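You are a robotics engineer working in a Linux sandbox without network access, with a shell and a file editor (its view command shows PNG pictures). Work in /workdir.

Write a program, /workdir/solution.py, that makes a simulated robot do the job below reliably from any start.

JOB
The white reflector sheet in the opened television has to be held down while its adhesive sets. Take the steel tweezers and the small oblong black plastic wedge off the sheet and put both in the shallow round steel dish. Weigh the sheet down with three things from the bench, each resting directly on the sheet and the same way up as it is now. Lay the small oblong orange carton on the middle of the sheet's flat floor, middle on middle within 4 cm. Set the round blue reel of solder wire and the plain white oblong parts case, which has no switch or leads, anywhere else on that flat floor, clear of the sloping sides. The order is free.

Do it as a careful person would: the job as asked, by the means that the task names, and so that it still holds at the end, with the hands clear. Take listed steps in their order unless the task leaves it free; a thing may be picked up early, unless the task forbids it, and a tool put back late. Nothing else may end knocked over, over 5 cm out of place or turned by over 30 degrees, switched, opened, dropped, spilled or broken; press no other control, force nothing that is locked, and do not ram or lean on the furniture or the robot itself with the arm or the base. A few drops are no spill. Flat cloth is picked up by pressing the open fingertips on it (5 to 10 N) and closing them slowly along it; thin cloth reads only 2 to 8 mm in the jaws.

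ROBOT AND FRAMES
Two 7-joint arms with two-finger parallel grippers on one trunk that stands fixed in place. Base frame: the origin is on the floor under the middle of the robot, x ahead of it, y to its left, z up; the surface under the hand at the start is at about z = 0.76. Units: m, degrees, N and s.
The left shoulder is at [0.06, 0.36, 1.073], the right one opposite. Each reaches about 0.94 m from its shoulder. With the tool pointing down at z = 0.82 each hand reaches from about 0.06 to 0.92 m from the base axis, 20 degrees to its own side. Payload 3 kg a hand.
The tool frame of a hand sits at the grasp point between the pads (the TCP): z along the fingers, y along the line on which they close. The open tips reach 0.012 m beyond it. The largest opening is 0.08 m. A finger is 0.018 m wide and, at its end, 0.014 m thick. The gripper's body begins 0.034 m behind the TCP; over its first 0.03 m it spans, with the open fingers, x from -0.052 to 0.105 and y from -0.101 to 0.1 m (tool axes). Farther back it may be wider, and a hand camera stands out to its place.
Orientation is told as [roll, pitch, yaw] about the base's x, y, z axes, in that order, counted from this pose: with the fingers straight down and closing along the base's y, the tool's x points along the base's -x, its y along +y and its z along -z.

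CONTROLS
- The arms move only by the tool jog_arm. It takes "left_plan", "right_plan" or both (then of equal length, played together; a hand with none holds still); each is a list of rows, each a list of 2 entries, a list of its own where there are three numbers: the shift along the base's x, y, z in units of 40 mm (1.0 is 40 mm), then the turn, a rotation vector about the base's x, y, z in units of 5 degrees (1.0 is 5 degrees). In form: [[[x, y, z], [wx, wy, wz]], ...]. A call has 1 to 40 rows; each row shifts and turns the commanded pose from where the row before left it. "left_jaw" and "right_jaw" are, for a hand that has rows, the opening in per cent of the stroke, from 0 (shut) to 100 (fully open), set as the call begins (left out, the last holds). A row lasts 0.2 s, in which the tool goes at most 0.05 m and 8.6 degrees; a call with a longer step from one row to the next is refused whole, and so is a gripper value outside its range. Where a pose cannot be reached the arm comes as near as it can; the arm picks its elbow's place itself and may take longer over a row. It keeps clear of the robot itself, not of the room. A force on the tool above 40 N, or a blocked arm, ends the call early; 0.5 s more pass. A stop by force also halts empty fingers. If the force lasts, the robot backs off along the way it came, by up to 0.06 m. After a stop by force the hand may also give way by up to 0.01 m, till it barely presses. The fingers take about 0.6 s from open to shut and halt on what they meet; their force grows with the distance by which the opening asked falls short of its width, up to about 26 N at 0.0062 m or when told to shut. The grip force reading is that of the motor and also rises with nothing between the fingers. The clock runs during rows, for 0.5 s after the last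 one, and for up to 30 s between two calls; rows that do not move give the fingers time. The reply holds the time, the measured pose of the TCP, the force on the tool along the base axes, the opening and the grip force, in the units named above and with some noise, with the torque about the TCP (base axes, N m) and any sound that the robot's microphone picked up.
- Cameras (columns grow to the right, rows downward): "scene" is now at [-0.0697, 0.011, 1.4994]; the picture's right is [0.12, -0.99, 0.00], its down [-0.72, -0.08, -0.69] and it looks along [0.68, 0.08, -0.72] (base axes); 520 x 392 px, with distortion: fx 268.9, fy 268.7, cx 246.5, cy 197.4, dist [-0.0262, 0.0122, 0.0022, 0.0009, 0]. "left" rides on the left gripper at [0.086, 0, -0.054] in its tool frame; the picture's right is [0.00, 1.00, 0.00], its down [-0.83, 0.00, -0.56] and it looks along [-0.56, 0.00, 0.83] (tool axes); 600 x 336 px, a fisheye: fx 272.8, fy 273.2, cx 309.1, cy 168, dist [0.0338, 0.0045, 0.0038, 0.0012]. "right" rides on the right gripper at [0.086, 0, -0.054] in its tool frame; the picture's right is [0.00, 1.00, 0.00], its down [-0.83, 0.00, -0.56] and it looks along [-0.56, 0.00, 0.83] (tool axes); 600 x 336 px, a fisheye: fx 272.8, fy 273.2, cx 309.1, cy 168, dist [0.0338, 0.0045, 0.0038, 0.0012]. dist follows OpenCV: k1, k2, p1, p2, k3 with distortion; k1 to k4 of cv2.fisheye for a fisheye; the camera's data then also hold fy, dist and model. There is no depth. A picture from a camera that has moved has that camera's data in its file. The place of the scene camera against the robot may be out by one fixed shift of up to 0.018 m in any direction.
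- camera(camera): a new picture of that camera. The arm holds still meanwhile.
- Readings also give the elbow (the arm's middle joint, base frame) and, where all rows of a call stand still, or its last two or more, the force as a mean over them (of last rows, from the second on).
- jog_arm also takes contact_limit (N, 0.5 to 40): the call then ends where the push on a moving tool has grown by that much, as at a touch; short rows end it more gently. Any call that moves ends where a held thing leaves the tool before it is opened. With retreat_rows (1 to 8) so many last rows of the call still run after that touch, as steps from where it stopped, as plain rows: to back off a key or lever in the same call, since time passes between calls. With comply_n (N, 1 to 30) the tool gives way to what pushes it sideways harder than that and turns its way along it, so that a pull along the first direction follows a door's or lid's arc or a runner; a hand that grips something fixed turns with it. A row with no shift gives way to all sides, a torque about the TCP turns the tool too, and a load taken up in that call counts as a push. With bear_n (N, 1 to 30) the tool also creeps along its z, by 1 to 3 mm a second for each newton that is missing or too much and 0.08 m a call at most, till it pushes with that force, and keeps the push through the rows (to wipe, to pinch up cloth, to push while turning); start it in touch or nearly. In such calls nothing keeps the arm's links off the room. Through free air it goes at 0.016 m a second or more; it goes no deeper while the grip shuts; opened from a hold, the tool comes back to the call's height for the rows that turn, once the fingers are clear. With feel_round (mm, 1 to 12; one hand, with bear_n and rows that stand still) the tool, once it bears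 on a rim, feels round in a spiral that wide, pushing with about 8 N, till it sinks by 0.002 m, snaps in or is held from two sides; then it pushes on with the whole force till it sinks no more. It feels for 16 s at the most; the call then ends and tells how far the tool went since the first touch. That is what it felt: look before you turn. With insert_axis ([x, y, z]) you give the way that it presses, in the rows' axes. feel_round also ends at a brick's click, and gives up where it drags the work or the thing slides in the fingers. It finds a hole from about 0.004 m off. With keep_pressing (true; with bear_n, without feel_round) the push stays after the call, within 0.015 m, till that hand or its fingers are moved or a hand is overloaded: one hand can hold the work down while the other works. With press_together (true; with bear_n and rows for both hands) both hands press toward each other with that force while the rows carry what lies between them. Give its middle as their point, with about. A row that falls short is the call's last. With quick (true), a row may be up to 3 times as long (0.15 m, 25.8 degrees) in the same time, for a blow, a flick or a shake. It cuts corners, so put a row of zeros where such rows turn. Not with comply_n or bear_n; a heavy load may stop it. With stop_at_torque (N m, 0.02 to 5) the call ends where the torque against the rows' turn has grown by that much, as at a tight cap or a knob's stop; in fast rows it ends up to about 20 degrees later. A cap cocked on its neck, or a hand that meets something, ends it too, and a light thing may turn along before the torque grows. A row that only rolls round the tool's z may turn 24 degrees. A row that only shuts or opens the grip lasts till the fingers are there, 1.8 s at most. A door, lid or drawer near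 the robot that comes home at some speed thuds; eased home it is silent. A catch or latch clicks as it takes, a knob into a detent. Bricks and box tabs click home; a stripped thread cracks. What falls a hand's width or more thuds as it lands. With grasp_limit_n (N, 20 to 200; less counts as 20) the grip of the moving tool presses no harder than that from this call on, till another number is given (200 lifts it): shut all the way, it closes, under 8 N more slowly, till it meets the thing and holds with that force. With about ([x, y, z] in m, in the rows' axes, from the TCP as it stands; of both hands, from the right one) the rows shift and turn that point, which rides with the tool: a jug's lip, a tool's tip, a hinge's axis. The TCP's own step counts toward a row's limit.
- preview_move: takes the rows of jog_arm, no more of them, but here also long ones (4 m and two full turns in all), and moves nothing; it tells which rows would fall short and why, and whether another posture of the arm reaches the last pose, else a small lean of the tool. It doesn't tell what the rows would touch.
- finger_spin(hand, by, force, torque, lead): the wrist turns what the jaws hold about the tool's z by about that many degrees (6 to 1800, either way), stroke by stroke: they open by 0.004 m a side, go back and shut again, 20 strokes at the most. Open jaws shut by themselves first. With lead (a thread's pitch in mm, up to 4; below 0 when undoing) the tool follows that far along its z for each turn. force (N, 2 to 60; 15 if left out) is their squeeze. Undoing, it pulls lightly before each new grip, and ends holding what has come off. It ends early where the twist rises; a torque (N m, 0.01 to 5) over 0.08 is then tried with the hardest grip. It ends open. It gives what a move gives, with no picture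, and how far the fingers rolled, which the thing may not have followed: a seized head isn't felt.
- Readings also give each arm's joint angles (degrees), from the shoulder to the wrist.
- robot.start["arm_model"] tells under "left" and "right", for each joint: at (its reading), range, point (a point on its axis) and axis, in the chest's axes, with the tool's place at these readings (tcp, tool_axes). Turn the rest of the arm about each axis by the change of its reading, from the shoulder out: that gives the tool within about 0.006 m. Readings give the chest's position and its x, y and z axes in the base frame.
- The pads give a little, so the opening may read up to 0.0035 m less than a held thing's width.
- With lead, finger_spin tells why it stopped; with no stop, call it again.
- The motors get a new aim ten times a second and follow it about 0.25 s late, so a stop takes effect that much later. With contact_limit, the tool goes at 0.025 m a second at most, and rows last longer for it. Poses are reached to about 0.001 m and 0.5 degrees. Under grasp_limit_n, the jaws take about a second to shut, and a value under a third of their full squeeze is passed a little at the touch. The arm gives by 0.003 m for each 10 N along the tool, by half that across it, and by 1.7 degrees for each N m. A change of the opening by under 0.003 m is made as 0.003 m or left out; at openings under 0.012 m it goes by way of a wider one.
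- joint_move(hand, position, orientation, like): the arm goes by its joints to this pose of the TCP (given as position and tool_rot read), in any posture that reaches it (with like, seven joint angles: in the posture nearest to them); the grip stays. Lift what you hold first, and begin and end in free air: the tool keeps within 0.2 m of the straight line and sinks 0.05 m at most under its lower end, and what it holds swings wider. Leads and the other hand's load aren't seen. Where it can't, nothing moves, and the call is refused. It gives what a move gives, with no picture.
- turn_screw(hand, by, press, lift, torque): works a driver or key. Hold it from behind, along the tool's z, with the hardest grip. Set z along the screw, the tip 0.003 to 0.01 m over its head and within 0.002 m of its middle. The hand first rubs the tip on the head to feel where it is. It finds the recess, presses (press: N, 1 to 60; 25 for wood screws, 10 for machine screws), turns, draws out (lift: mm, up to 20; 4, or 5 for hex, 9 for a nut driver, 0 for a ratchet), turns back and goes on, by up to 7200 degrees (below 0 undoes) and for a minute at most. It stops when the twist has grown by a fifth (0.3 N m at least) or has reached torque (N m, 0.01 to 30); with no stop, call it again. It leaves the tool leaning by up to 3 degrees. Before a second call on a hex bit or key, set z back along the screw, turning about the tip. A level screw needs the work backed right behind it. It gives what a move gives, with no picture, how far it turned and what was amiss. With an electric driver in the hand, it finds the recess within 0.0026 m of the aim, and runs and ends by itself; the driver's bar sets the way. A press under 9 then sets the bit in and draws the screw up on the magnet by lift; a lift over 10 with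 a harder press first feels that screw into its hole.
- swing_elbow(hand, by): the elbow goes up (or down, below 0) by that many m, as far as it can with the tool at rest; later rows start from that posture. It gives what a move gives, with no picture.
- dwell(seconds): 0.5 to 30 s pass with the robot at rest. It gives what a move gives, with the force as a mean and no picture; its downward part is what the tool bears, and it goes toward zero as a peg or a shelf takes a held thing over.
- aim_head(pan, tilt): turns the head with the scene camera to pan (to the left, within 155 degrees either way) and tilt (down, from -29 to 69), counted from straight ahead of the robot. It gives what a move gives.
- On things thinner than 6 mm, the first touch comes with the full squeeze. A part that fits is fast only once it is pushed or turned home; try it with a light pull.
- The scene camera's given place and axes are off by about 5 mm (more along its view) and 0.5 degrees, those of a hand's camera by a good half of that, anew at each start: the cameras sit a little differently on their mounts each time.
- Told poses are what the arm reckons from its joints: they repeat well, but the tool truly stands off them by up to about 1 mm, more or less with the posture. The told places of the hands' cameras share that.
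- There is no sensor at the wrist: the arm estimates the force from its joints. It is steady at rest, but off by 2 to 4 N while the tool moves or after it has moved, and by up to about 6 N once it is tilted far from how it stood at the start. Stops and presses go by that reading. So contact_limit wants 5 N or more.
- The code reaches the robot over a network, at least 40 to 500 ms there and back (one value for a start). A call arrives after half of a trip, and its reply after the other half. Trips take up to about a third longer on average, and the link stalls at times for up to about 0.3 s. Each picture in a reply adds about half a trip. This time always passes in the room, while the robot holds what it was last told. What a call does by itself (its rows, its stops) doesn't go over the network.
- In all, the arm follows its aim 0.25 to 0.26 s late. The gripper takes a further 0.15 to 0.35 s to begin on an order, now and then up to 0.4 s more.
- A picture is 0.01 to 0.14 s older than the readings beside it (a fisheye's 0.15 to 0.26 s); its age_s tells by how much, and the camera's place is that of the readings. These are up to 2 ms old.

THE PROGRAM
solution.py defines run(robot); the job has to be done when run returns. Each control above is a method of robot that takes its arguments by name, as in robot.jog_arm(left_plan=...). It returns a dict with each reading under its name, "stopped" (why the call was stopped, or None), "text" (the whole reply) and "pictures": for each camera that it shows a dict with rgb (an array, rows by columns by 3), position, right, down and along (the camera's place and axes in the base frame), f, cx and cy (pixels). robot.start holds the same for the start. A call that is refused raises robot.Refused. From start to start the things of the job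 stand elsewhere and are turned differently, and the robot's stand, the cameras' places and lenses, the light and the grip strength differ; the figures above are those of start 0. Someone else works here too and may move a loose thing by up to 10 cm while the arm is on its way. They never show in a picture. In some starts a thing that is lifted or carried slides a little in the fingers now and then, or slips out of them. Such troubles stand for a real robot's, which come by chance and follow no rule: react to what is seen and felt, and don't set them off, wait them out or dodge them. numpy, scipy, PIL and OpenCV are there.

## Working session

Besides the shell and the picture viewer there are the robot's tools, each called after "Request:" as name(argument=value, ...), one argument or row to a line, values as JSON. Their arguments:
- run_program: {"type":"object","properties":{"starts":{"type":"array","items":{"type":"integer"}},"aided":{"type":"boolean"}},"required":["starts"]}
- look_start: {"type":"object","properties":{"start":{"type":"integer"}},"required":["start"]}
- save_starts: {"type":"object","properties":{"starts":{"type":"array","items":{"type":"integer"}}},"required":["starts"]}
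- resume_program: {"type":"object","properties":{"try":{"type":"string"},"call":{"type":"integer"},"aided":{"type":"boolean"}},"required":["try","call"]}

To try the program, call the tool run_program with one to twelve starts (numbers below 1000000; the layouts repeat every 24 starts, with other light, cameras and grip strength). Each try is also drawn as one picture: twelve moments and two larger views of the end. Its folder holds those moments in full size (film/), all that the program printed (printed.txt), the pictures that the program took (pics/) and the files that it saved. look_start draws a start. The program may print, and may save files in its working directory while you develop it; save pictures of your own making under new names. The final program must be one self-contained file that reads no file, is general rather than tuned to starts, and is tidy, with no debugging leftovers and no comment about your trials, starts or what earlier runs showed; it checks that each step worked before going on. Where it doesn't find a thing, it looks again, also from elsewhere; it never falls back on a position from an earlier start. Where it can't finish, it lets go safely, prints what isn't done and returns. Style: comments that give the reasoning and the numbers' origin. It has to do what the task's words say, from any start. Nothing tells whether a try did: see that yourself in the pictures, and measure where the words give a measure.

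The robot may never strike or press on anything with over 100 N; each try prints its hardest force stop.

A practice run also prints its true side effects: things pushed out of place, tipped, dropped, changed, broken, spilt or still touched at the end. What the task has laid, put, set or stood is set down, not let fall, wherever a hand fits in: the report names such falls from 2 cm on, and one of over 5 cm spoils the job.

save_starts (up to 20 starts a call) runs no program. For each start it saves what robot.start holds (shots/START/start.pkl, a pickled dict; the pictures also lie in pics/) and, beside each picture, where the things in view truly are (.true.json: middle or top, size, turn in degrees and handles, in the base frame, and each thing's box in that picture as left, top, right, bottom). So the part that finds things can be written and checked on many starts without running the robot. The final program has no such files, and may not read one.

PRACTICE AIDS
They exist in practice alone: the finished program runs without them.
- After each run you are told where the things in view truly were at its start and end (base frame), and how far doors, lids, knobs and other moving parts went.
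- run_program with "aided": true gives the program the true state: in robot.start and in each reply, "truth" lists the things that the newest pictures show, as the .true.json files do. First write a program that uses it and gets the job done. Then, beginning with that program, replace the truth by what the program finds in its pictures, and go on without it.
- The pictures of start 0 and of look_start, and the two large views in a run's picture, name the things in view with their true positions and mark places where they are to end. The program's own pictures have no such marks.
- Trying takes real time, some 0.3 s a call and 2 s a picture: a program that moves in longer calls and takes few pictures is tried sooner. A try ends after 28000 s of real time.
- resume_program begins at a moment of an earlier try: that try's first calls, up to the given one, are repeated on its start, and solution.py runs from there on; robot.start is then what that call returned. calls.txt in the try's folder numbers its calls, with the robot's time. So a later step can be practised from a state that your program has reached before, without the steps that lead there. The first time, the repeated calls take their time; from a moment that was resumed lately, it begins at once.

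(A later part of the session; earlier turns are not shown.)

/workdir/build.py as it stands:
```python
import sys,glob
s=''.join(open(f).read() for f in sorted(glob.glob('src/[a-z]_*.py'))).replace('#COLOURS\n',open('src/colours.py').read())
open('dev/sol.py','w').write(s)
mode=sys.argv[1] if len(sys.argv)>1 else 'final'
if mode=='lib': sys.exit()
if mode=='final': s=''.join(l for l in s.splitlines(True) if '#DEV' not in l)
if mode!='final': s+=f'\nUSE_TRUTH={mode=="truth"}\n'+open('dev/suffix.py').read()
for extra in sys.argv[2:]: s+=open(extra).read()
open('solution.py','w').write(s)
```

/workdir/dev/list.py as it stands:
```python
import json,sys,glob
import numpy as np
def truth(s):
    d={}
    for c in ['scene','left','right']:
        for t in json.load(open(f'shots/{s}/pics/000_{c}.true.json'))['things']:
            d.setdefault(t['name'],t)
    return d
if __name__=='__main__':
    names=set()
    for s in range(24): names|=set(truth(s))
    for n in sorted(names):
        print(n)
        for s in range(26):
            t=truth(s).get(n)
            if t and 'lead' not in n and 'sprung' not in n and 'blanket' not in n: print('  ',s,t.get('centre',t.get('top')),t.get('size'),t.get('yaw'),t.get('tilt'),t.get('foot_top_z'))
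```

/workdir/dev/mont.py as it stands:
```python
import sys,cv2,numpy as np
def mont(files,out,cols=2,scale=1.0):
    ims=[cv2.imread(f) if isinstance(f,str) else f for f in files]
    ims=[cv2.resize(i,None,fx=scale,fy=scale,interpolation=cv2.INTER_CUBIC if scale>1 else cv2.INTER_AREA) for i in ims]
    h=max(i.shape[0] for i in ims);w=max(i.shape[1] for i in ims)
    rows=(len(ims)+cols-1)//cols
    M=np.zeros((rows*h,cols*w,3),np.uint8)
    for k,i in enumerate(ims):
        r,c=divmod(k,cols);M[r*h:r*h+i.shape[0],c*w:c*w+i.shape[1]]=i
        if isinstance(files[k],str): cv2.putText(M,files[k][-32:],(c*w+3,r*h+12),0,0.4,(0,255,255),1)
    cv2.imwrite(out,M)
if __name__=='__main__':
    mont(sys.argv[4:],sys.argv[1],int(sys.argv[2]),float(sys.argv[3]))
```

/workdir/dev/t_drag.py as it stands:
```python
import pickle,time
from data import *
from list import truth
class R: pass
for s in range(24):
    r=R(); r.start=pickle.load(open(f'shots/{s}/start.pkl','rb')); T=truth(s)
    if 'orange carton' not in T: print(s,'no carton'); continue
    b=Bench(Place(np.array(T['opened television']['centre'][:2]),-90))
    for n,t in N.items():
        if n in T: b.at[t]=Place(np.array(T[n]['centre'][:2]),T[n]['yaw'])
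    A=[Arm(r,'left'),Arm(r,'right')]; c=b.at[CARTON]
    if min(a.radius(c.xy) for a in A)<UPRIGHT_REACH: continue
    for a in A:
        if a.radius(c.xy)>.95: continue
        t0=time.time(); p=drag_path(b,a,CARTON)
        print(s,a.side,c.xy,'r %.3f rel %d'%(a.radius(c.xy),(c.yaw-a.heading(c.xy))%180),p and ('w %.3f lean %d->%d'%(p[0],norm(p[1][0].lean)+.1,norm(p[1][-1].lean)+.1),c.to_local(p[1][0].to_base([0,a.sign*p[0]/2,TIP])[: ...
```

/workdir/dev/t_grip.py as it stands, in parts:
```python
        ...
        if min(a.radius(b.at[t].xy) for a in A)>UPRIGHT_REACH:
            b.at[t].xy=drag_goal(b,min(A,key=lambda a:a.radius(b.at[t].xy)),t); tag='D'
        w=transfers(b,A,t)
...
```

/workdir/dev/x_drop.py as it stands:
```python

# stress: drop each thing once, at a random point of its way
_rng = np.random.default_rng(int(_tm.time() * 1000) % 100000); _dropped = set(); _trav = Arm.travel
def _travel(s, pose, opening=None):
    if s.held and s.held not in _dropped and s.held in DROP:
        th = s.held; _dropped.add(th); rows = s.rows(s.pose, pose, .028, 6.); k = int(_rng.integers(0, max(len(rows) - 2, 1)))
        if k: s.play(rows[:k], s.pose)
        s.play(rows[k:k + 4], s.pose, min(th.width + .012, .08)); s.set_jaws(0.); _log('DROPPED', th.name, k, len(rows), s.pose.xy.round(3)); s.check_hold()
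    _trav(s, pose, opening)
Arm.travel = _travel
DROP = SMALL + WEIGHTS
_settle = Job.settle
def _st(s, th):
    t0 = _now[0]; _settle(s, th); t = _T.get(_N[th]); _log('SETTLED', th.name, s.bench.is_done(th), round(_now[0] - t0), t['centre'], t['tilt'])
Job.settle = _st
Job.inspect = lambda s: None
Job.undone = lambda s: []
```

```bash
cd /workdir && sed -i 's/b.at\[t\].xy=drag_goal(b,min(A,key=lambda a:a.radius(b.at\[t\].xy)),t); tag/b.at[t].xy=b.at[t].xy+drag_shifts(b,min(A,key=lambda a:a.radius(b.at[t].xy)),t)[0]; tag/' dev/t_grip.py && python3 dev/t_grip.py 2>&1 | cut -c1-230 | tail -30; python3 dev/t_drag.py 2>&1 | tail -20
```

```text
0 l w0.080 h0.023 sh0.000 c0.1+0.3 fr0.157  | Dl w0.080 h0.023 sh0.000 c0.7+0.1 fr0.200  | l w0.080 h0.023 sh0.000 c0.6+0.5 fr0.278 
1 l w0.080 h0.023 sh0.000 c0.1+0.3 fr0.122  | l w0.080 h0.024 sh0.000 c0.2+0.2 fr0.105  | l w0.080 h0.023 sh0.000 c0.4+0.3 fr0.246 
2 l w0.080 h0.023 sh0.000 c0.5+0.4 fr0.173  | r w0.080 h0.023 sh0.000 c0.2+0.2 fr0.091  | l w0.080 h0.023 sh0.000 c1.1+0.5 fr0.287 
3 r w0.080 h0.023 sh0.000 c1.1+0.1 fr0.161  | Dr w0.080 h0.023 sh0.000 c0.6+0.1 fr0.206  | r w0.080 h0.023 sh0.000 c0.4+0.2 fr0.242 
4 l w0.080 h0.024 sh0.000 c0.3+0.2 fr0.086  | Dl w0.080 h0.023 sh0.000 c0.7+0.2 fr0.169  | l w0.080 h0.023 sh0.000 c0.5+0.4 fr0.253 
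5 l w0.059 h0.033 sh0.004 c3.9+0.4 fr0.058  | r w0.080 h0.023 sh0.000 c1.0+0.2 fr0.189  | r w0.080 h0.023 sh0.000 c0.4+1.2 fr0.283 
6 l w0.080 h0.023 sh0.000 c0.2+0.4 fr0.185  | r w0.080 h0.023 sh0.000 c0.5+0.1 fr0.129  | l w0.080 h0.023 sh0.000 c0.5+0.4 fr0.235 
7 l w0.080 h0.023 sh0.000 c0.0+0.2 fr0.160  | Dl w0.080 h0.024 sh0.000 c1.0+0.2 fr0.069  | l w0.080 h0.023 sh0.000 c0.6+0.4 fr0.288 
8 l w0.067 h0.024 sh0.000 c0.7+0.2 fr0.076  | l w0.080 h0.023 sh0.000 c0.1+0.3 fr0.161  | l w0.080 h0.023 sh0.000 c0.4+0.3 fr0.267 
9 l w0.080 h0.023 sh0.000 c0.0+0.2 fr0.147  | Dl w0.080 h0.023 sh0.000 c0.6+0.1 fr0.155  | l w0.080 h0.023 sh0.000 c0.4+0.3 fr0.282 
10 l w0.080 h0.023 sh0.000 c0.1+0.3 fr0.138  | l w0.080 h0.023 sh0.000 c0.1+0.3 fr0.153  | l w0.080 h0.023 sh0.000 c0.4+0.2 fr0.239 
11 l w0.080 h0.024 sh0.000 c0.4+0.3 fr0.090  | Dl w0.080 h0.023 sh0.000 c0.6+0.1 fr0.133  | l w0.080 h0.023 sh0.000 c0.5+0.4 fr0.262 ['white diffuser -0.006 top[0.76, 0.761]']
12 l w0.080 h0.023 sh0.000 c0.0+0.3 fr0.154  | r w0.050 h0.033 sh0.004 c3.8+0.1 fr0.054  | l w0.080 h0.023 sh0.000 c0.5+0.3 fr0.271 
13 l w0.080 h0.023 sh0.000 c0.1+0.3 fr0.148  | Dr w0.080 h0.023 sh0.000 c0.8+0.2 fr0.123  | l w0.080 h0.023 sh0.000 c1.0+0.5 fr0.264 
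14 l w0.080 h0.023 sh0.000 c0.1+0.2 fr0.164  | l w0.080 h0.023 sh0.000 c0.0+0.2 fr0.113  | l w0.080 h0.023 sh0.000 c0.5+0.4 fr0.264 
15 l w0.080 h0.023 sh0.000 c0.0+0.2 fr0.143  | Dl w0.080 h0.023 sh0.000 c0.7+0.2 fr0.126  | l w0.080 h0.023 sh0.000 c0.5+0.4 fr0.288 ['white diffuser -0.033 top[0.76, 0.761]']
16 l w0.080 h0.023 sh0.000 c0.1+0.3 fr0.155  | l w0.080 h0.023 sh0.000 c0.9+0.2 fr0.212  | l w0.080 h0.023 sh0.000 c0.5+0.4 fr0.265 
17 l w0.067 h0.024 sh0.000 c0.8+0.3 fr0.068  | l w0.080 h0.023 sh0.000 c0.9+0.2 fr0.121  | r w0.080 h0.023 sh0.000 c0.4+1.6 fr0.272 
18 l w0.080 h0.024 sh0.000 c0.3+0.3 fr0.097  | r w0.080 h0.024 sh0.000 c0.3+0.0 fr0.090  | l w0.080 h0.023 sh0.000 c0.9+0.5 fr0.240 
19 l w0.080 h0.024 sh0.000 c0.4+0.3 fr0.078  | Dr w0.080 h0.023 sh0.000 c0.7+0.1 fr0.141  | l w0.080 h0.023 sh0.000 c0.6+0.4 fr0.280 ['white diffuser -0.018 top[0.76, 0.761]']
20 l w0.080 h0.023 sh0.000 c0.0+0.3 fr0.113  | Dl w0.080 h0.023 sh0.000 c0.6+0.1 fr0.165  | l w0.080 h0.023 sh0.000 c0.8+0.5 fr0.233 
21 l w0.067 h0.024 sh0.000 c0.7+0.2 fr0.107  | Dl w0.080 h0.023 sh0.000 c0.7+0.1 fr0.169  | l w0.080 h0.023 sh0.000 c0.7+0.5 fr0.241 
22 l w0.080 h0.023 sh0.000 c0.0+0.3 fr0.125  | Dl w0.080 h0.023 sh0.000 c0.6+0.1 fr0.157  | l w0.080 h0.023 sh0.000 c0.5+0.4 fr0.270 
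23 l w0.080 h0.023 sh0.000 c0.1+0.3 fr0.182  | Dl w0.080 h0.023 sh0.000 c0.7+0.1 fr0.171  | l w0.080 h0.023 sh0.000 c0.7+0.5 fr0.268 
0 left [0.908 0.144] r 0.875 rel 113 ('w 0.032 lean 22->4', array([0., 0.]), array([-0.094,  0.024])) 0.0s
3 right [ 0.92  -0.193] r 0.876 rel 25 ('w 0.064 lean 16->4', array([0., 0.]), array([-0.102, -0.02 ])) 0.0s
4 left [0.88  0.311] r 0.821 rel 61 ('w 0.032 lean 4->4', array([0., 0.]), array([-0.05 ,  0.003])) 0.0s
7 left [0.827 0.013] r 0.842 rel 50 ('w 0.048 lean 7->4', array([0., 0.]), array([-0.035,  0.093])) 0.0s
7 right [0.827 0.013] r 0.853 rel 0 ('w 0.048 lean 7->4', array([0.012, 0.   ]), array([-0.039, -0.113])) 0.0s
9 left [0.909 0.194] r 0.865 rel 115 ('w 0.032 lean 18->4', array([0., 0.]), array([-0.091,  0.018])) 0.0s
11 left [0.918 0.084] r 0.901 rel 92 ('w 0.032 lean 31->4', array([0., 0.]), array([-0.121,  0.039])) 0.0s
13 left [ 0.831 -0.071] r 0.883 rel 17 ('w 0.064 lean 17->4', array([0., 0.]), array([-0.065,  0.111])) 0.0s
13 right [ 0.831 -0.071] r 0.823 rel 147 ('w 0.064 lean 4->4', array([0., 0.]), array([-0.047, -0.018])) 0.0s
15 left [0.848 0.071] r 0.839 rel 169 ('w 0.064 lean 4->4', array([ 0., -0.]), array([-0.061,  0.022])) 0.0s
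15 right [0.848 0.071] r 0.898 rel 120 ('w 0.040 lean 26->4', array([0., 0.]), array([-0.108, -0.059])) 0.0s
19 left [0.779 0.   ] r 0.804 rel 128 ('w 0.040 lean 4->4', array([-0.,  0.]), array([-0.027,  0.013])) 0.0s
19 right [0.779 0.   ] r 0.804 rel 75 ('w 0.032 lean 4->4', array([-0.,  0.]), array([-0.027, -0.013])) 0.0s
20 left [0.91  0.252] r 0.857 rel 106 ('w 0.032 lean 15->4', array([0., 0.]), array([-0.083,  0.01 ])) 0.0s
21 left [0.89  0.307] r 0.832 rel 69 ('w 0.032 lean 7->4', array([0., 0.]), array([-0.059,  0.004])) 0.0s
22 left [0.787 0.036] r 0.796 rel 98 ('w 0.032 lean 4->4', array([0., 0.]), array([-0.019,  0.016])) 0.0s
22 right [0.787 0.036] r 0.828 rel 45 ('w 0.048 lean 4->4', array([-0., -0.]), array([-0.04 , -0.038])) 0.0s
23 left [0.912 0.395] r 0.853 rel 78 ('w 0.032 lean 13->4', array([0., 0.]), array([-0.078, -0.003])) 0.0s
```

Request:
run_program(
  starts=[68,69,70,71],
  aided=true,
)

```text
start 68: the program ran to its end; ended at 343 s after 178 calls; force stops 0; side effects: none; picture: runs/018_start68/film.png
truly, at the start (base frame, m): steel tweezers middle [0.439, 0.192, 0.773], turned -4.0 degrees; steel screw dish middle [0.508, -0.193, 0.774], turned -83.0 degrees; black plastic wedge middle [0.447, 0.08, 0.777], turned -87.0 degrees; orange carton middle [0.91, 0.252, 0.775], turned 99.0 degrees; backlight pan of the television top [0.445, 0.3, 0.773], turned -90.0 degrees; white parts case middle [0.369, -0.179, 0.777], turned 58.0 degrees; reel of solder wire middle [0.497, -0.299, 0.773], turned 87.0 degrees; white reflector sheet middle [0.451, 0.299, 0.782], its own corners [[0.251, 0.648, 0.808], [0.251, -0.048, 0.809], [0.652, -0.048, 0.808], [0.652, 0.648, 0.809]], 100% lying open; opened television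 middle [0.45, 0.298, 0.788], turned -90.0 degrees; sprung leg of the steel tweezers middle [0.438, 0.192, 0.776], turned to 3.4 degrees (shut 0.0, open 4.0); red probe of the LED tester middle [0.6, -0.173, 0.766], turned -98.0 degrees; black probe of the LED tester middle [0.63, -0.173, 0.766], turned -98.0 degrees; heart pattern blanket middle [0.635, 0.193, 0.761], its own corners [[0.26, 0.683, 0.761], [0.26, -0.265, 0.761], [1.01, -0.265, 0.761], [1.01, 0.532, 0.761]], 100% lying open; red lead of the LED tester middle [0.631, 0.294, 0.764]; black lead of the LED tester middle [0.641, 0.279, 0.764]; black stand foot of the television middle [0.714, 0.429, 0.768], turned -164.0 degrees
truly, at the end (base frame, m): steel tweezers middle [0.512, -0.216, 0.781], turned -95.0 degrees; steel screw dish middle [0.508, -0.193, 0.774], turned -84.0 degrees; black plastic wedge middle [0.523, -0.196, 0.771], turned -94.0 degrees; orange carton middle [0.442, 0.302, 0.785], turned 90.0 degrees; backlight pan of the television top [0.445, 0.3, 0.773], turned -90.0 degrees; white parts case middle [0.44, 0.482, 0.786], turned 91.0 degrees; reel of solder wire middle [0.443, 0.09, 0.785], turned 117.0 degrees; red lead of the multimeter middle [0.439, 0.689, 0.758]; black lead of the multimeter middle [0.399, 0.688, 0.746]; white diffuser plate middle [0.635, -0.595, 0.761], turned 0.0 degrees; LED strip tester middle [0.732, 0.633, 0.78], turned -92.0 degrees; white reflector sheet middle [0.452, 0.298, 0.782], its own corners [[0.252, 0.647, 0.808], [0.251, -0.048, 0.809], [0.652, -0.049, 0.808], [0.653, 0.646, 0.809]], 100% lying open; opened television middle [0.45, 0.298, 0.788], turned -90.0 degrees
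truly, parts that move: sprung leg of the steel tweezers turns from 0 (shut) to 4 (open) degrees: 3.4 at the start, 3.4 to 3.6 on the way, 3.4 at the end; red rocker switch of the LED tester turns from -12 (shut) to 12 (open) degrees: -12 at the start, -12 to -12 on the way, -12 at the end; top drawer of the chest slides from 0 (shut) to 380 (open) mm: 0 at the start, 0 to 0 on the way, 0 at the end; second drawer of the chest slides from 0 (shut) to 380 (open) mm: 0 at the start, 0 to 0 on the way, 0 at the end
Done: tweezers and wedge are in the dish; carton, reel and case rest on the sheet.

start 69: the program ran to its end; ended at 288 s after 178 calls; force stops 0; side effects: none; picture: runs/018_start69/film.png
truly, at the start (base frame, m): steel tweezers middle [0.439, 0.192, 0.773], turned -4.0 degrees; steel screw dish middle [0.422, -0.199, 0.774], turned -100.0 degrees; black plastic wedge middle [0.448, 0.08, 0.777], turned -86.0 degrees; orange carton middle [0.89, 0.307, 0.775], turned 66.0 degrees; backlight pan of the television top [0.445, 0.3, 0.773], turned -90.0 degrees; white parts case middle [0.315, -0.174, 0.777], turned -92.0 degrees; reel of solder wire middle [0.532, -0.307, 0.773], turned 13.0 degrees; red probe of the LED tester middle [0.6, -0.173, 0.766], turned -98.0 degrees; black probe of the LED tester middle [0.63, -0.173, 0.766], turned -98.0 degrees; black lead of the LED tester middle [0.641, 0.279, 0.764]; heart pattern blanket middle [0.635, 0.193, 0.761], its own corners [[0.26, 0.683, 0.761], [0.261, -0.265, 0.761], [1.01, -0.265, 0.761], [1.01, 0.532, 0.761]], 100% lying open; red lead of the LED tester middle [0.631, 0.294, 0.764]; white reflector sheet middle [0.451, 0.299, 0.782], its own corners [[0.251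, 0.648, 0.809], [0.251, -0.048, 0.809], [0.652, -0.048, 0.808], [0.652, 0.648, 0.808]], 100% lying open; opened television middle [0.45, 0.298, 0.788], turned -90.0 degrees; sprung leg of the steel tweezers middle [0.438, 0.192, 0.776], turned to 3.4 degrees (shut 0.0, open 4.0); black stand foot of the television middle [0.714, 0.429, 0.768], turned -164.0 degrees
truly, at the end (base frame, m): steel tweezers middle [0.414, -0.224, 0.781], turned -90.0 degrees; steel screw dish middle [0.423, -0.199, 0.774], turned -101.0 degrees; black plastic wedge middle [0.434, -0.199, 0.77], turned -90.0 degrees; orange carton middle [0.444, 0.309, 0.785], turned 90.0 degrees; backlight pan of the television top [0.445, 0.3, 0.773], turned -90.0 degrees; white parts case middle [0.442, 0.487, 0.786], turned -90.0 degrees; reel of solder wire middle [0.444, 0.095, 0.785], turned 58.0 degrees; red lead of the multimeter middle [0.439, 0.689, 0.758]; black lead of the multimeter middle [0.399, 0.688, 0.746]; white diffuser plate middle [0.635, -0.595, 0.761], turned 0.0 degrees; LED strip tester middle [0.732, 0.633, 0.78], turned -92.0 degrees; white reflector sheet middle [0.451, 0.299, 0.782], its own corners [[0.251, 0.648, 0.809], [0.251, -0.048, 0.809], [0.651, -0.048, 0.808], [0.652, 0.648, 0.809]], 100% lying open; opened television middle [0.45, 0.298, 0.788], turned -90.0 degrees
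truly, parts that move: sprung leg of the steel tweezers turns from 0 (shut) to 4 (open) degrees: 3.4 at the start, 3 to 3.6 on the way, 3.4 at the end; red rocker switch of the LED tester turns from -12 (shut) to 12 (open) degrees: -12 at the start, -12 to -12 on the way, -12 at the end; top drawer of the chest slides from 0 (shut) to 380 (open) mm: 0 at the start, 0 to 0 on the way, 0 at the end; second drawer of the chest slides from 0 (shut) to 380 (open) mm: 0 at the start, 0 to 0 on the way, 0 at the end
Done: tweezers and wedge are in the dish; carton, reel and case rest on the sheet.

start 70: the program ran to its end; ended at 325 s after 196 calls; force stops 0; side effects: none; picture: runs/018_start70/film.png
truly, at the start (base frame, m): steel tweezers middle [0.389, 0.192, 0.773], turned -4.0 degrees; steel screw dish middle [0.398, -0.183, 0.774], turned -11.0 degrees; black plastic wedge middle [0.398, 0.08, 0.777], turned -91.0 degrees; orange carton middle [0.787, 0.036, 0.775], turned 74.0 degrees; backlight pan of the television top [0.395, 0.3, 0.773], turned -90.0 degrees; white parts case middle [0.253, -0.191, 0.777], turned -120.0 degrees; reel of solder wire middle [0.381, -0.336, 0.773], turned 51.0 degrees; black lead of the LED tester middle [0.591, 0.279, 0.764]; heart pattern blanket middle [0.585, 0.193, 0.761], its own corners [[0.21, 0.683, 0.761], [0.21, -0.265, 0.761], [0.96, -0.265, 0.761], [0.96, 0.532, 0.761]], 100% lying open; red lead of the LED tester middle [0.581, 0.294, 0.764]; black stand foot of the television middle [0.664, 0.429, 0.768], turned -164.0 degrees; red probe of the LED tester middle [0.55, -0.173, 0.766], turned -98.0 degrees; black probe of the LED tester middle [0.58, -0.173, 0.766], turned -98.0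 degrees; white reflector sheet middle [0.401, 0.299, 0.782], its own corners [[0.201, 0.648, 0.809], [0.201, -0.048, 0.809], [0.602, -0.048, 0.808], [0.602, 0.648, 0.808]], 100% lying open; opened television middle [0.4, 0.298, 0.788], turned -90.0 degrees; sprung leg of the steel tweezers middle [0.388, 0.192, 0.776], turned to 3.4 degrees (shut 0.0, open 4.0)
truly, at the end (base frame, m): steel tweezers middle [0.391, -0.207, 0.781], turned -91.0 degrees; steel screw dish middle [0.399, -0.184, 0.774], turned -11.0 degrees; black plastic wedge middle [0.41, -0.185, 0.77], turned -90.0 degrees; orange carton middle [0.394, 0.304, 0.785], turned 90.0 degrees; backlight pan of the television top [0.395, 0.3, 0.773], turned -90.0 degrees; white parts case middle [0.394, 0.484, 0.786], turned -90.0 degrees; reel of solder wire middle [0.396, 0.09, 0.785], turned 37.0 degrees; red lead of the multimeter middle [0.389, 0.689, 0.758]; black lead of the multimeter middle [0.349, 0.688, 0.746]; white diffuser plate middle [0.585, -0.595, 0.761], turned 0.0 degrees; LED strip tester middle [0.682, 0.633, 0.78], turned -92.0 degrees; range dial of the multimeter middle [0.691, 0.83, 0.809], turned to -0.0 degrees (shut -180.0, open 180.0); black stand foot of the television middle [0.664, 0.429, 0.768], turned -164.0 degrees; white reflector sheet middle [0.401, 0.3, 0.782], its own corners [[0.201, 0.649, 0.808], [0.2, -0.047, 0.809], [0.601, -0.048, 0.808], [0.602, 0.648, 0.809]], 100% lying open; opened television middle [0.4, 0.298, 0.788], turned -90.0 degrees
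truly, parts that move: sprung leg of the steel tweezers turns from 0 (shut) to 4 (open) degrees: 3.4 at the start, 3.4 to 3.6 on the way, 3.4 at the end; red rocker switch of the LED tester turns from -12 (shut) to 12 (open) degrees: -12 at the start, -12 to -12 on the way, -12 at the end; range dial of the multimeter turns from -180 (shut) to 180 (open) degrees: -0 at the start, -0 to -0 on the way, -0 at the end; top drawer of the chest slides from 0 (shut) to 380 (open) mm: 0 at the start, 0 to 0 on the way, 0 at the end
Note: the white parts case slipped out of the fingers.
Done: tweezers and wedge are in the dish; carton, reel and case rest on the sheet.

start 71: the program ran to its end; ended at 284 s after 178 calls; force stops 0; side effects: none; picture: runs/018_start71/film.png
truly, at the start (base frame, m): steel tweezers middle [0.439, 0.242, 0.773], turned -4.0 degrees; steel screw dish middle [0.509, -0.154, 0.774], turned 79.0 degrees; black plastic wedge middle [0.448, 0.13, 0.777], turned -91.0 degrees; orange carton middle [0.912, 0.395, 0.775], turned 81.0 degrees; backlight pan of the television top [0.445, 0.35, 0.773], turned -90.0 degrees; white parts case middle [0.363, -0.198, 0.777], turned 154.0 degrees; reel of solder wire middle [0.568, -0.284, 0.773], turned -27.0 degrees; white reflector sheet middle [0.451, 0.349, 0.782], its own corners [[0.251, 0.698, 0.809], [0.251, 0.002, 0.809], [0.652, 0.002, 0.808], [0.652, 0.698, 0.808]], 100% lying open; opened television middle [0.45, 0.348, 0.788], turned -90.0 degrees; sprung leg of the steel tweezers middle [0.438, 0.242, 0.776], turned to 3.4 degrees (shut 0.0, open 4.0); heart pattern blanket middle [0.635, 0.243, 0.761], its own corners [[0.26, 0.733, 0.761], [0.26, -0.215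, 0.761], [1.01, -0.215, 0.761], [1.01, 0.582, 0.761]], 100% lying open; red lead of the LED tester middle [0.631, 0.344, 0.764]; black lead of the LED tester middle [0.641, 0.329, 0.764]; red probe of the LED tester middle [0.6, -0.123, 0.766], turned -98.0 degrees; black probe of the LED tester middle [0.63, -0.123, 0.766], turned -98.0 degrees; black stand foot of the television middle [0.714, 0.479, 0.768], turned -164.0 degrees
truly, at the end (base frame, m): steel tweezers middle [0.501, -0.181, 0.781], turned -90.0 degrees; steel screw dish middle [0.511, -0.157, 0.774], turned 79.0 degrees; black plastic wedge middle [0.521, -0.159, 0.77], turned -91.0 degrees; orange carton middle [0.447, 0.353, 0.785], turned 89.0 degrees; backlight pan of the television top [0.445, 0.35, 0.773], turned -90.0 degrees; white parts case middle [0.449, 0.532, 0.786], turned 90.0 degrees; reel of solder wire middle [0.446, 0.14, 0.785], turned 6.0 degrees; red lead of the multimeter middle [0.439, 0.739, 0.758]; black lead of the multimeter middle [0.399, 0.738, 0.746]; white diffuser plate middle [0.635, -0.545, 0.761], turned 0.0 degrees; white reflector sheet middle [0.451, 0.349, 0.782], its own corners [[0.251, 0.698, 0.809], [0.251, 0.002, 0.808], [0.652, 0.003, 0.809], [0.652, 0.698, 0.808]], 100% lying open; opened television middle [0.45, 0.348, 0.788], turned -90.0 degrees; LED strip tester middle [0.732, 0.683, 0.78], turned -92.0 degrees; black stand foot of the television middle [0.714, 0.479, 0.768], turned -164.0 degrees
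truly, parts that move: sprung leg of the steel tweezers turns from 0 (shut) to 4 (open) degrees: 3.4 at the start, 3.2 to 3.6 on the way, 3.4 at the end; red rocker switch of the LED tester turns from -12 (shut) to 12 (open) degrees: -12 at the start, -12 to -12 on the way, -12 at the end; top drawer of the chest slides from 0 (shut) to 380 (open) mm: 0 at the start, 0 to 0 on the way, 0 at the end; second drawer of the chest slides from 0 (shut) to 380 (open) mm: 0 at the start, 0 to 0 on the way, 0 at the end
Done: tweezers and wedge are in the dish; carton, reel and case rest on the sheet.
```

```bash
cd /workdir && cp -r src src_018 && python3 dev/odd.py runs/018* && for r in runs/018*; do echo $r $(grep EDGE $r/log.txt | awk '{print $3}'); done; grep -n "slipped" -B8 -A25 runs/018_start70/log.txt | cut -c1-220
```

```text
018_start68 drag
018_start69 drag
018_start70 152.4 Note: the white parts case slipped out of the fingers.; drag; carton@24 s0.83 e5
018_start71 case@16 s0.43 e3; drag
runs/018_start68 0.176 0.168 0.138 0.206 0.031 0.137 0.0
runs/018_start69 0.136 0.159 0.131 0.159 0.0 0.079 0.0
runs/018_start70 0.207 0.208 0.083 0.111 0.0 0.0 0.141 0.0
runs/018_start71 0.168 0.174 0.071 0.097 0.072 0.065 0.0
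120- 143.7   jog left 2 {'left_jaw': 100.0} [0.2494, -0.1932, 0.8132] [0.0, 0.3, -120.2] F [-0.2, 0.1, 0.3] w 0.0799 q [51, 32, 20, 119, -19, 33, -36]  
121- 143.7    -> left Grip(pose=Pose(xy=array([ 0.25067999, -0.19415455]), z=np.float64(0.784), yaw=-120.0, lean=array([0., 0.])), opening=0.08, turn=180, height=np.float64(0.023), cost=np.float64(0.0066566306214015))
122- 143.7 PICK left white parts case 
123- 145.6   jog left 6 {'contact_limit': 10} [0.2497, -0.1936, 0.7892] [0.0, 0.3, -120.3] F [-0.2, -1.8, 0.4] w 0.0799 q [52, 35, 18, 118, -21, 31, -35]  
124- 147.8   jog left 8 {'contact_limit': 7} [0.2495, -0.1937, 0.7829] [0.0, 0.3, -120.3] F [-1.0, -1.9, 0.3] w 0.0799 q [52, 36, 18, 117, -21, 30, -35]  
125- 149.9   jog left 5 {'left_jaw': 0.0} [0.2496, -0.1938, 0.783] [0.0, 0.3, -119.9] F [-0.8, -1.7, 0.6] w 0.0482 q [52, 36, 18, 117, -21, 30, -34]  
126- 151.2   jog left 4 {} [0.2493, -0.1934, 0.8592] [0.3, 0.0, -119.9] F [-1.1, -0.1, -1.6] w 0.0241 q [49, 26, 22, 120, -16, 37, -38] stopped in row 4 (left hand): the held thing left the tool; the commanded pose is no
127- 152.4   jog left 3 {} [0.2493, -0.1935, 0.8592] [0.3, 0.1, -119.9] F [-1.1, -0.5, -1.6] w 0.0 q [49, 26, 22, 120, -16, 37, -38]  
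128: 152.4 PRINT Note: the white parts case slipped out of the fingers.
129- 152.4 SEARCH white parts case
130- 152.4 LOOK_AROUND white parts case
131- 157.7   jog left 23 {} [0.4279, 0.618, 1.0791] [0.1, 0.2, 19.9] F [-0.8, 0.6, 0.8] w 0.0 q [-18, -18, -16, 136, -6, 62, -10]  
132- 161.3   jog right 15 {'right_jaw': 100.0} [0.3297, -0.1215, 0.9302] [-0.3, 24.4, 16.5] F [-1.4, 1.6, -1.3] w 0.0799 q [20, -6, 18, 146, 11, 64, 14]  
133- 162.3   jog right 2 {} [0.3296, -0.1216, 0.9302] [-0.1, 24.4, 16.4] F [-1.5, 1.9, -0.9] w 0.0799 q [20, -6, 18, 146, 12, 63, 14]  
134- 162.3 FIND white parts case pic 16 r 0.2 [ 0.2514 -0.1919] -120 s=0.97 err=[-0.6  0.1] true ([0.252, -0.192, 0.777], -120.0, 0) 1.0s
135- 162.3 APPROACH white parts case
136- 167.7   jog right 15 {} [0.4273, -0.6176, 1.0802] [0.3, 0.3, -19.8] F [-1.3, 1.5, 0.1] w 0.0799 q [-14, -18, -19, 136, -6, 62, -10]  
137- 173.2   jog left 23 {'left_jaw': 100.0} [0.2513, -0.192, 0.8594] [-0.2, 0.0, -119.5] F [-0.8, -0.7, 1.1] w 0.0799 q [47, 26, 24, 119, -17, 38, -37]  
138- 174.3   jog left 2 {} [0.2518, -0.1916, 0.8592] [-0.2, 0.0, -119.4] F [-0.9, -0.5, 1.1] w 0.0799 q [47, 26, 24, 120, -17, 38, -37]  
139- 174.3 EDGE 0.0
140- 174.3 FIND white parts case pic 17 r 0.13 [ 0.2501 -0.1937] -120 s=0.95 err=[-1.9 -1.7] true ([0.252, -0.192, 0.777], -120.0, 0) 0.7s
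141- 176.5   jog left 3 {'left_jaw': 100.0} [0.2498, -0.193, 0.8129] [-0.3, 0.0, -119.5] F [-0.2, 0.3, 2.1] w 0.0799 q [49, 32, 22, 118, -20, 33, -35]  
142- 177.5   jog left 2 {} [0.25, -0.1934, 0.8132] [-0.2, 0.0, -119.4] F [-0.1, 0.3, 2.2] w 0.0799 q [49, 32, 22, 118, -20, 33, -35]  
143- 177.5 FIND white parts case pic 18 r 0.13 [ 0.2496 -0.1947] -119 s=0.95 err=[-2.4 -2.7] true ([0.252, -0.192, 0.777], -120.0, 0) 0.6s
144- 179.3   jog left 2 {'left_jaw': 100.0} [0.2501, -0.1946, 0.8133] [-0.2, 0.0, -119.4] F [-0.1, 0.6, 2.4] w 0.0799 q [49, 32, 22, 118, -20, 33, -35]  
145- 179.3    -> left Grip(pose=Pose(xy=array([ 0.24961898, -0.19467145]), z=np.float64(0.784), yaw=-119.44237288135592, lean=array([-0.,  0.])), opening=0.08, turn=0, height=np.float64(0.023), cost=np.float64(0.00553645
146- 179.3 PICK left white parts case 
147- 181.2   jog left 6 {'contact_limit': 10} [0.2497, -0.1946, 0.7888] [-0.2, 0.0, -119.4] F [-0.8, -0.5, 1.8] w 0.0799 q [50, 35, 20, 117, -22, 31, -33]  
148- 183.4   jog left 8 {'contact_limit': 7} [0.2493, -0.1948, 0.7832] [-0.2, 0.0, -119.4] F [1.2, 0.0, 1.5] w 0.0799 q [50, 36, 20, 117, -23, 31, -33]  
149- 185.7   jog left 5 {'left_jaw': 0.0} [0.2493, -0.1948, 0.7833] [-0.2, 0.0, -119.4] F [1.2, 0.1, 1.5] w 0.0482 q [50, 36, 20, 117, -23, 31, -33]  
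150- 187.1   jog left 4 {} [0.2497, -0.1944, 0.8589] [-0.2, 0.0, -119.4] F [-0.7, -0.1, -2.0] w 0.0482 q [47, 27, 25, 119, -18, 38, -37]  
151- 187.1 PUT left white parts case 
152- 187.1 CARRY left white parts case  
153- 193.2   jog left 26 {} [0.3947, 0.4804, 0.8584] [-0.1, -0.1, -89.9] F [-1.9, 0.6, 0.4] w 0.0482 q [-5, -5, -16, 164, -4, 21, -107]  
```

View /workdir/runs/018_start70/film.png

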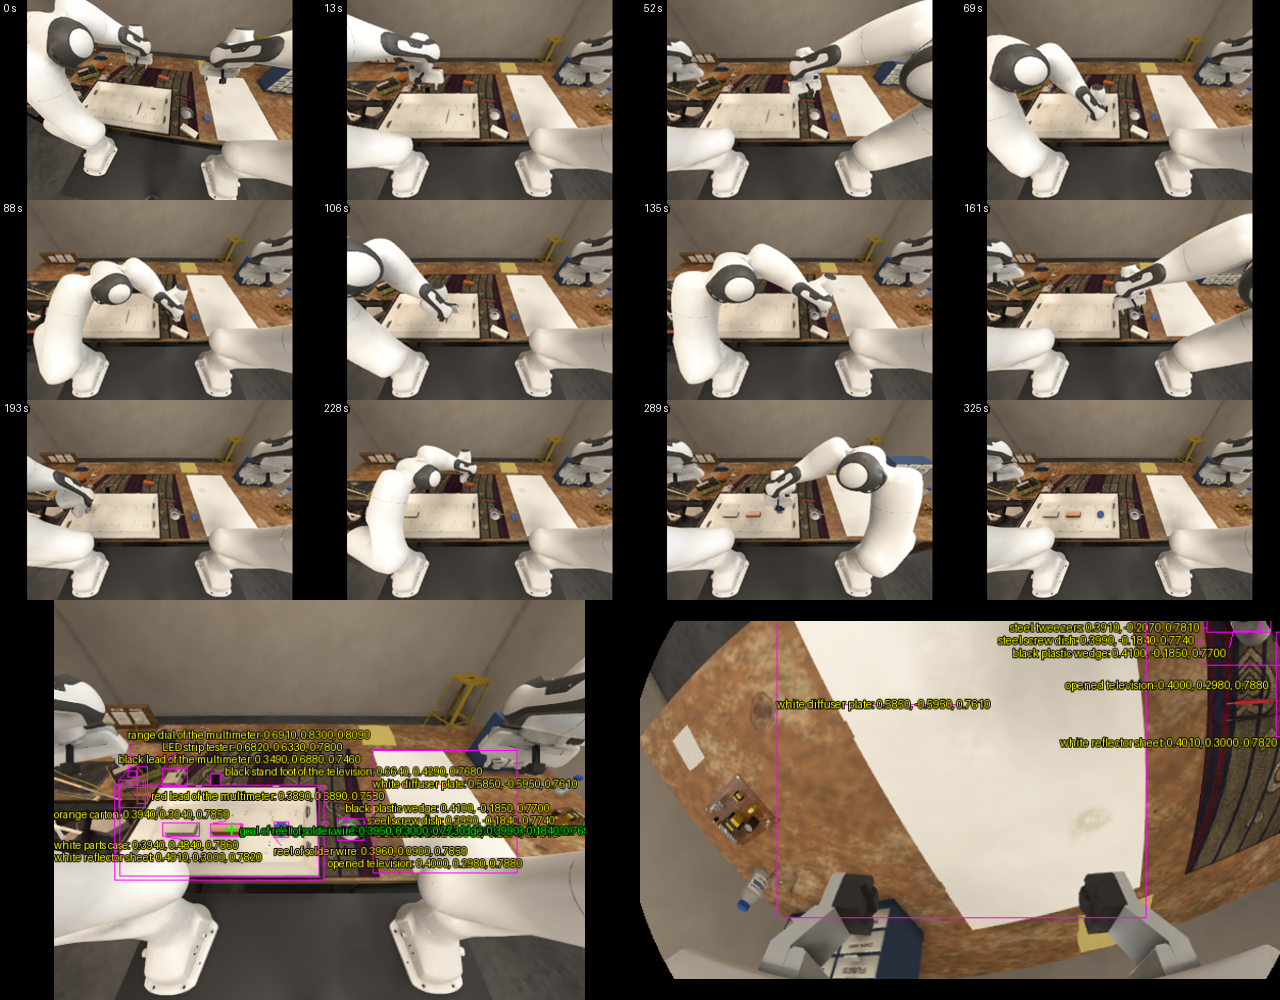

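```bash
cd /workdir && python3 build.py log dev/x_drop.py && cat dev/drops.py dev/v2.py
```

```text
import sys,re,numpy as np
for d in sys.argv[1:]:
    L=open(d+'/log.txt').read().split('\n'); sh=np.array(eval(re.search(r'SHEET Place\(xy=array\((\[[^]]*\])','\n'.join(L))[1]))
    for i,l in enumerate(L):
        if 'DROPPED' in l:
            m=re.search(r'DROPPED (\D*) (\d+) (\d+) \[(.*)\]',l); n=m[1]; xy=np.array(list(map(float,m[4].split())))
            f=next((x for x in L[i:] if 'FIND '+n in x),None); s=next((x for x in L[i:] if 'SETTLED '+n in x),'')
            t=eval(re.search(r'true (.*) [\d.]+s',f)[1]); sc=re.search(r's=([\d.]+)',f)
            print(d[-2:],n.replace(' of solder wire','').split()[-1],f'{m[2]}/{m[3]}','rel',(np.array(t[0][:2])-sh).round(3),'z',t[0][2],'yaw',t[1],'tilt',t[2],'pic',re.search(r'pic (\d+)',f)[1],sc and sc[1],'=>',*re.findall(r'(True|False) (\d+) .* (\d+)$',s)[0])
import sys
from data import *
from mont import mont
ims=[]; c={}
for a in sys.argv[1:]:
    r,i=a.split(':')
    if r not in c: c.clear(); c[r]=load('runs/'+r.replace('_','_start'))[0]
    for k in i.split(','): ims.append(show(c[r][int(k)],r+' '+k))
mont(ims,'/tmp/m.png',3 if len(ims)>4 else 2,float(__import__('os').environ.get('S',1)))
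```

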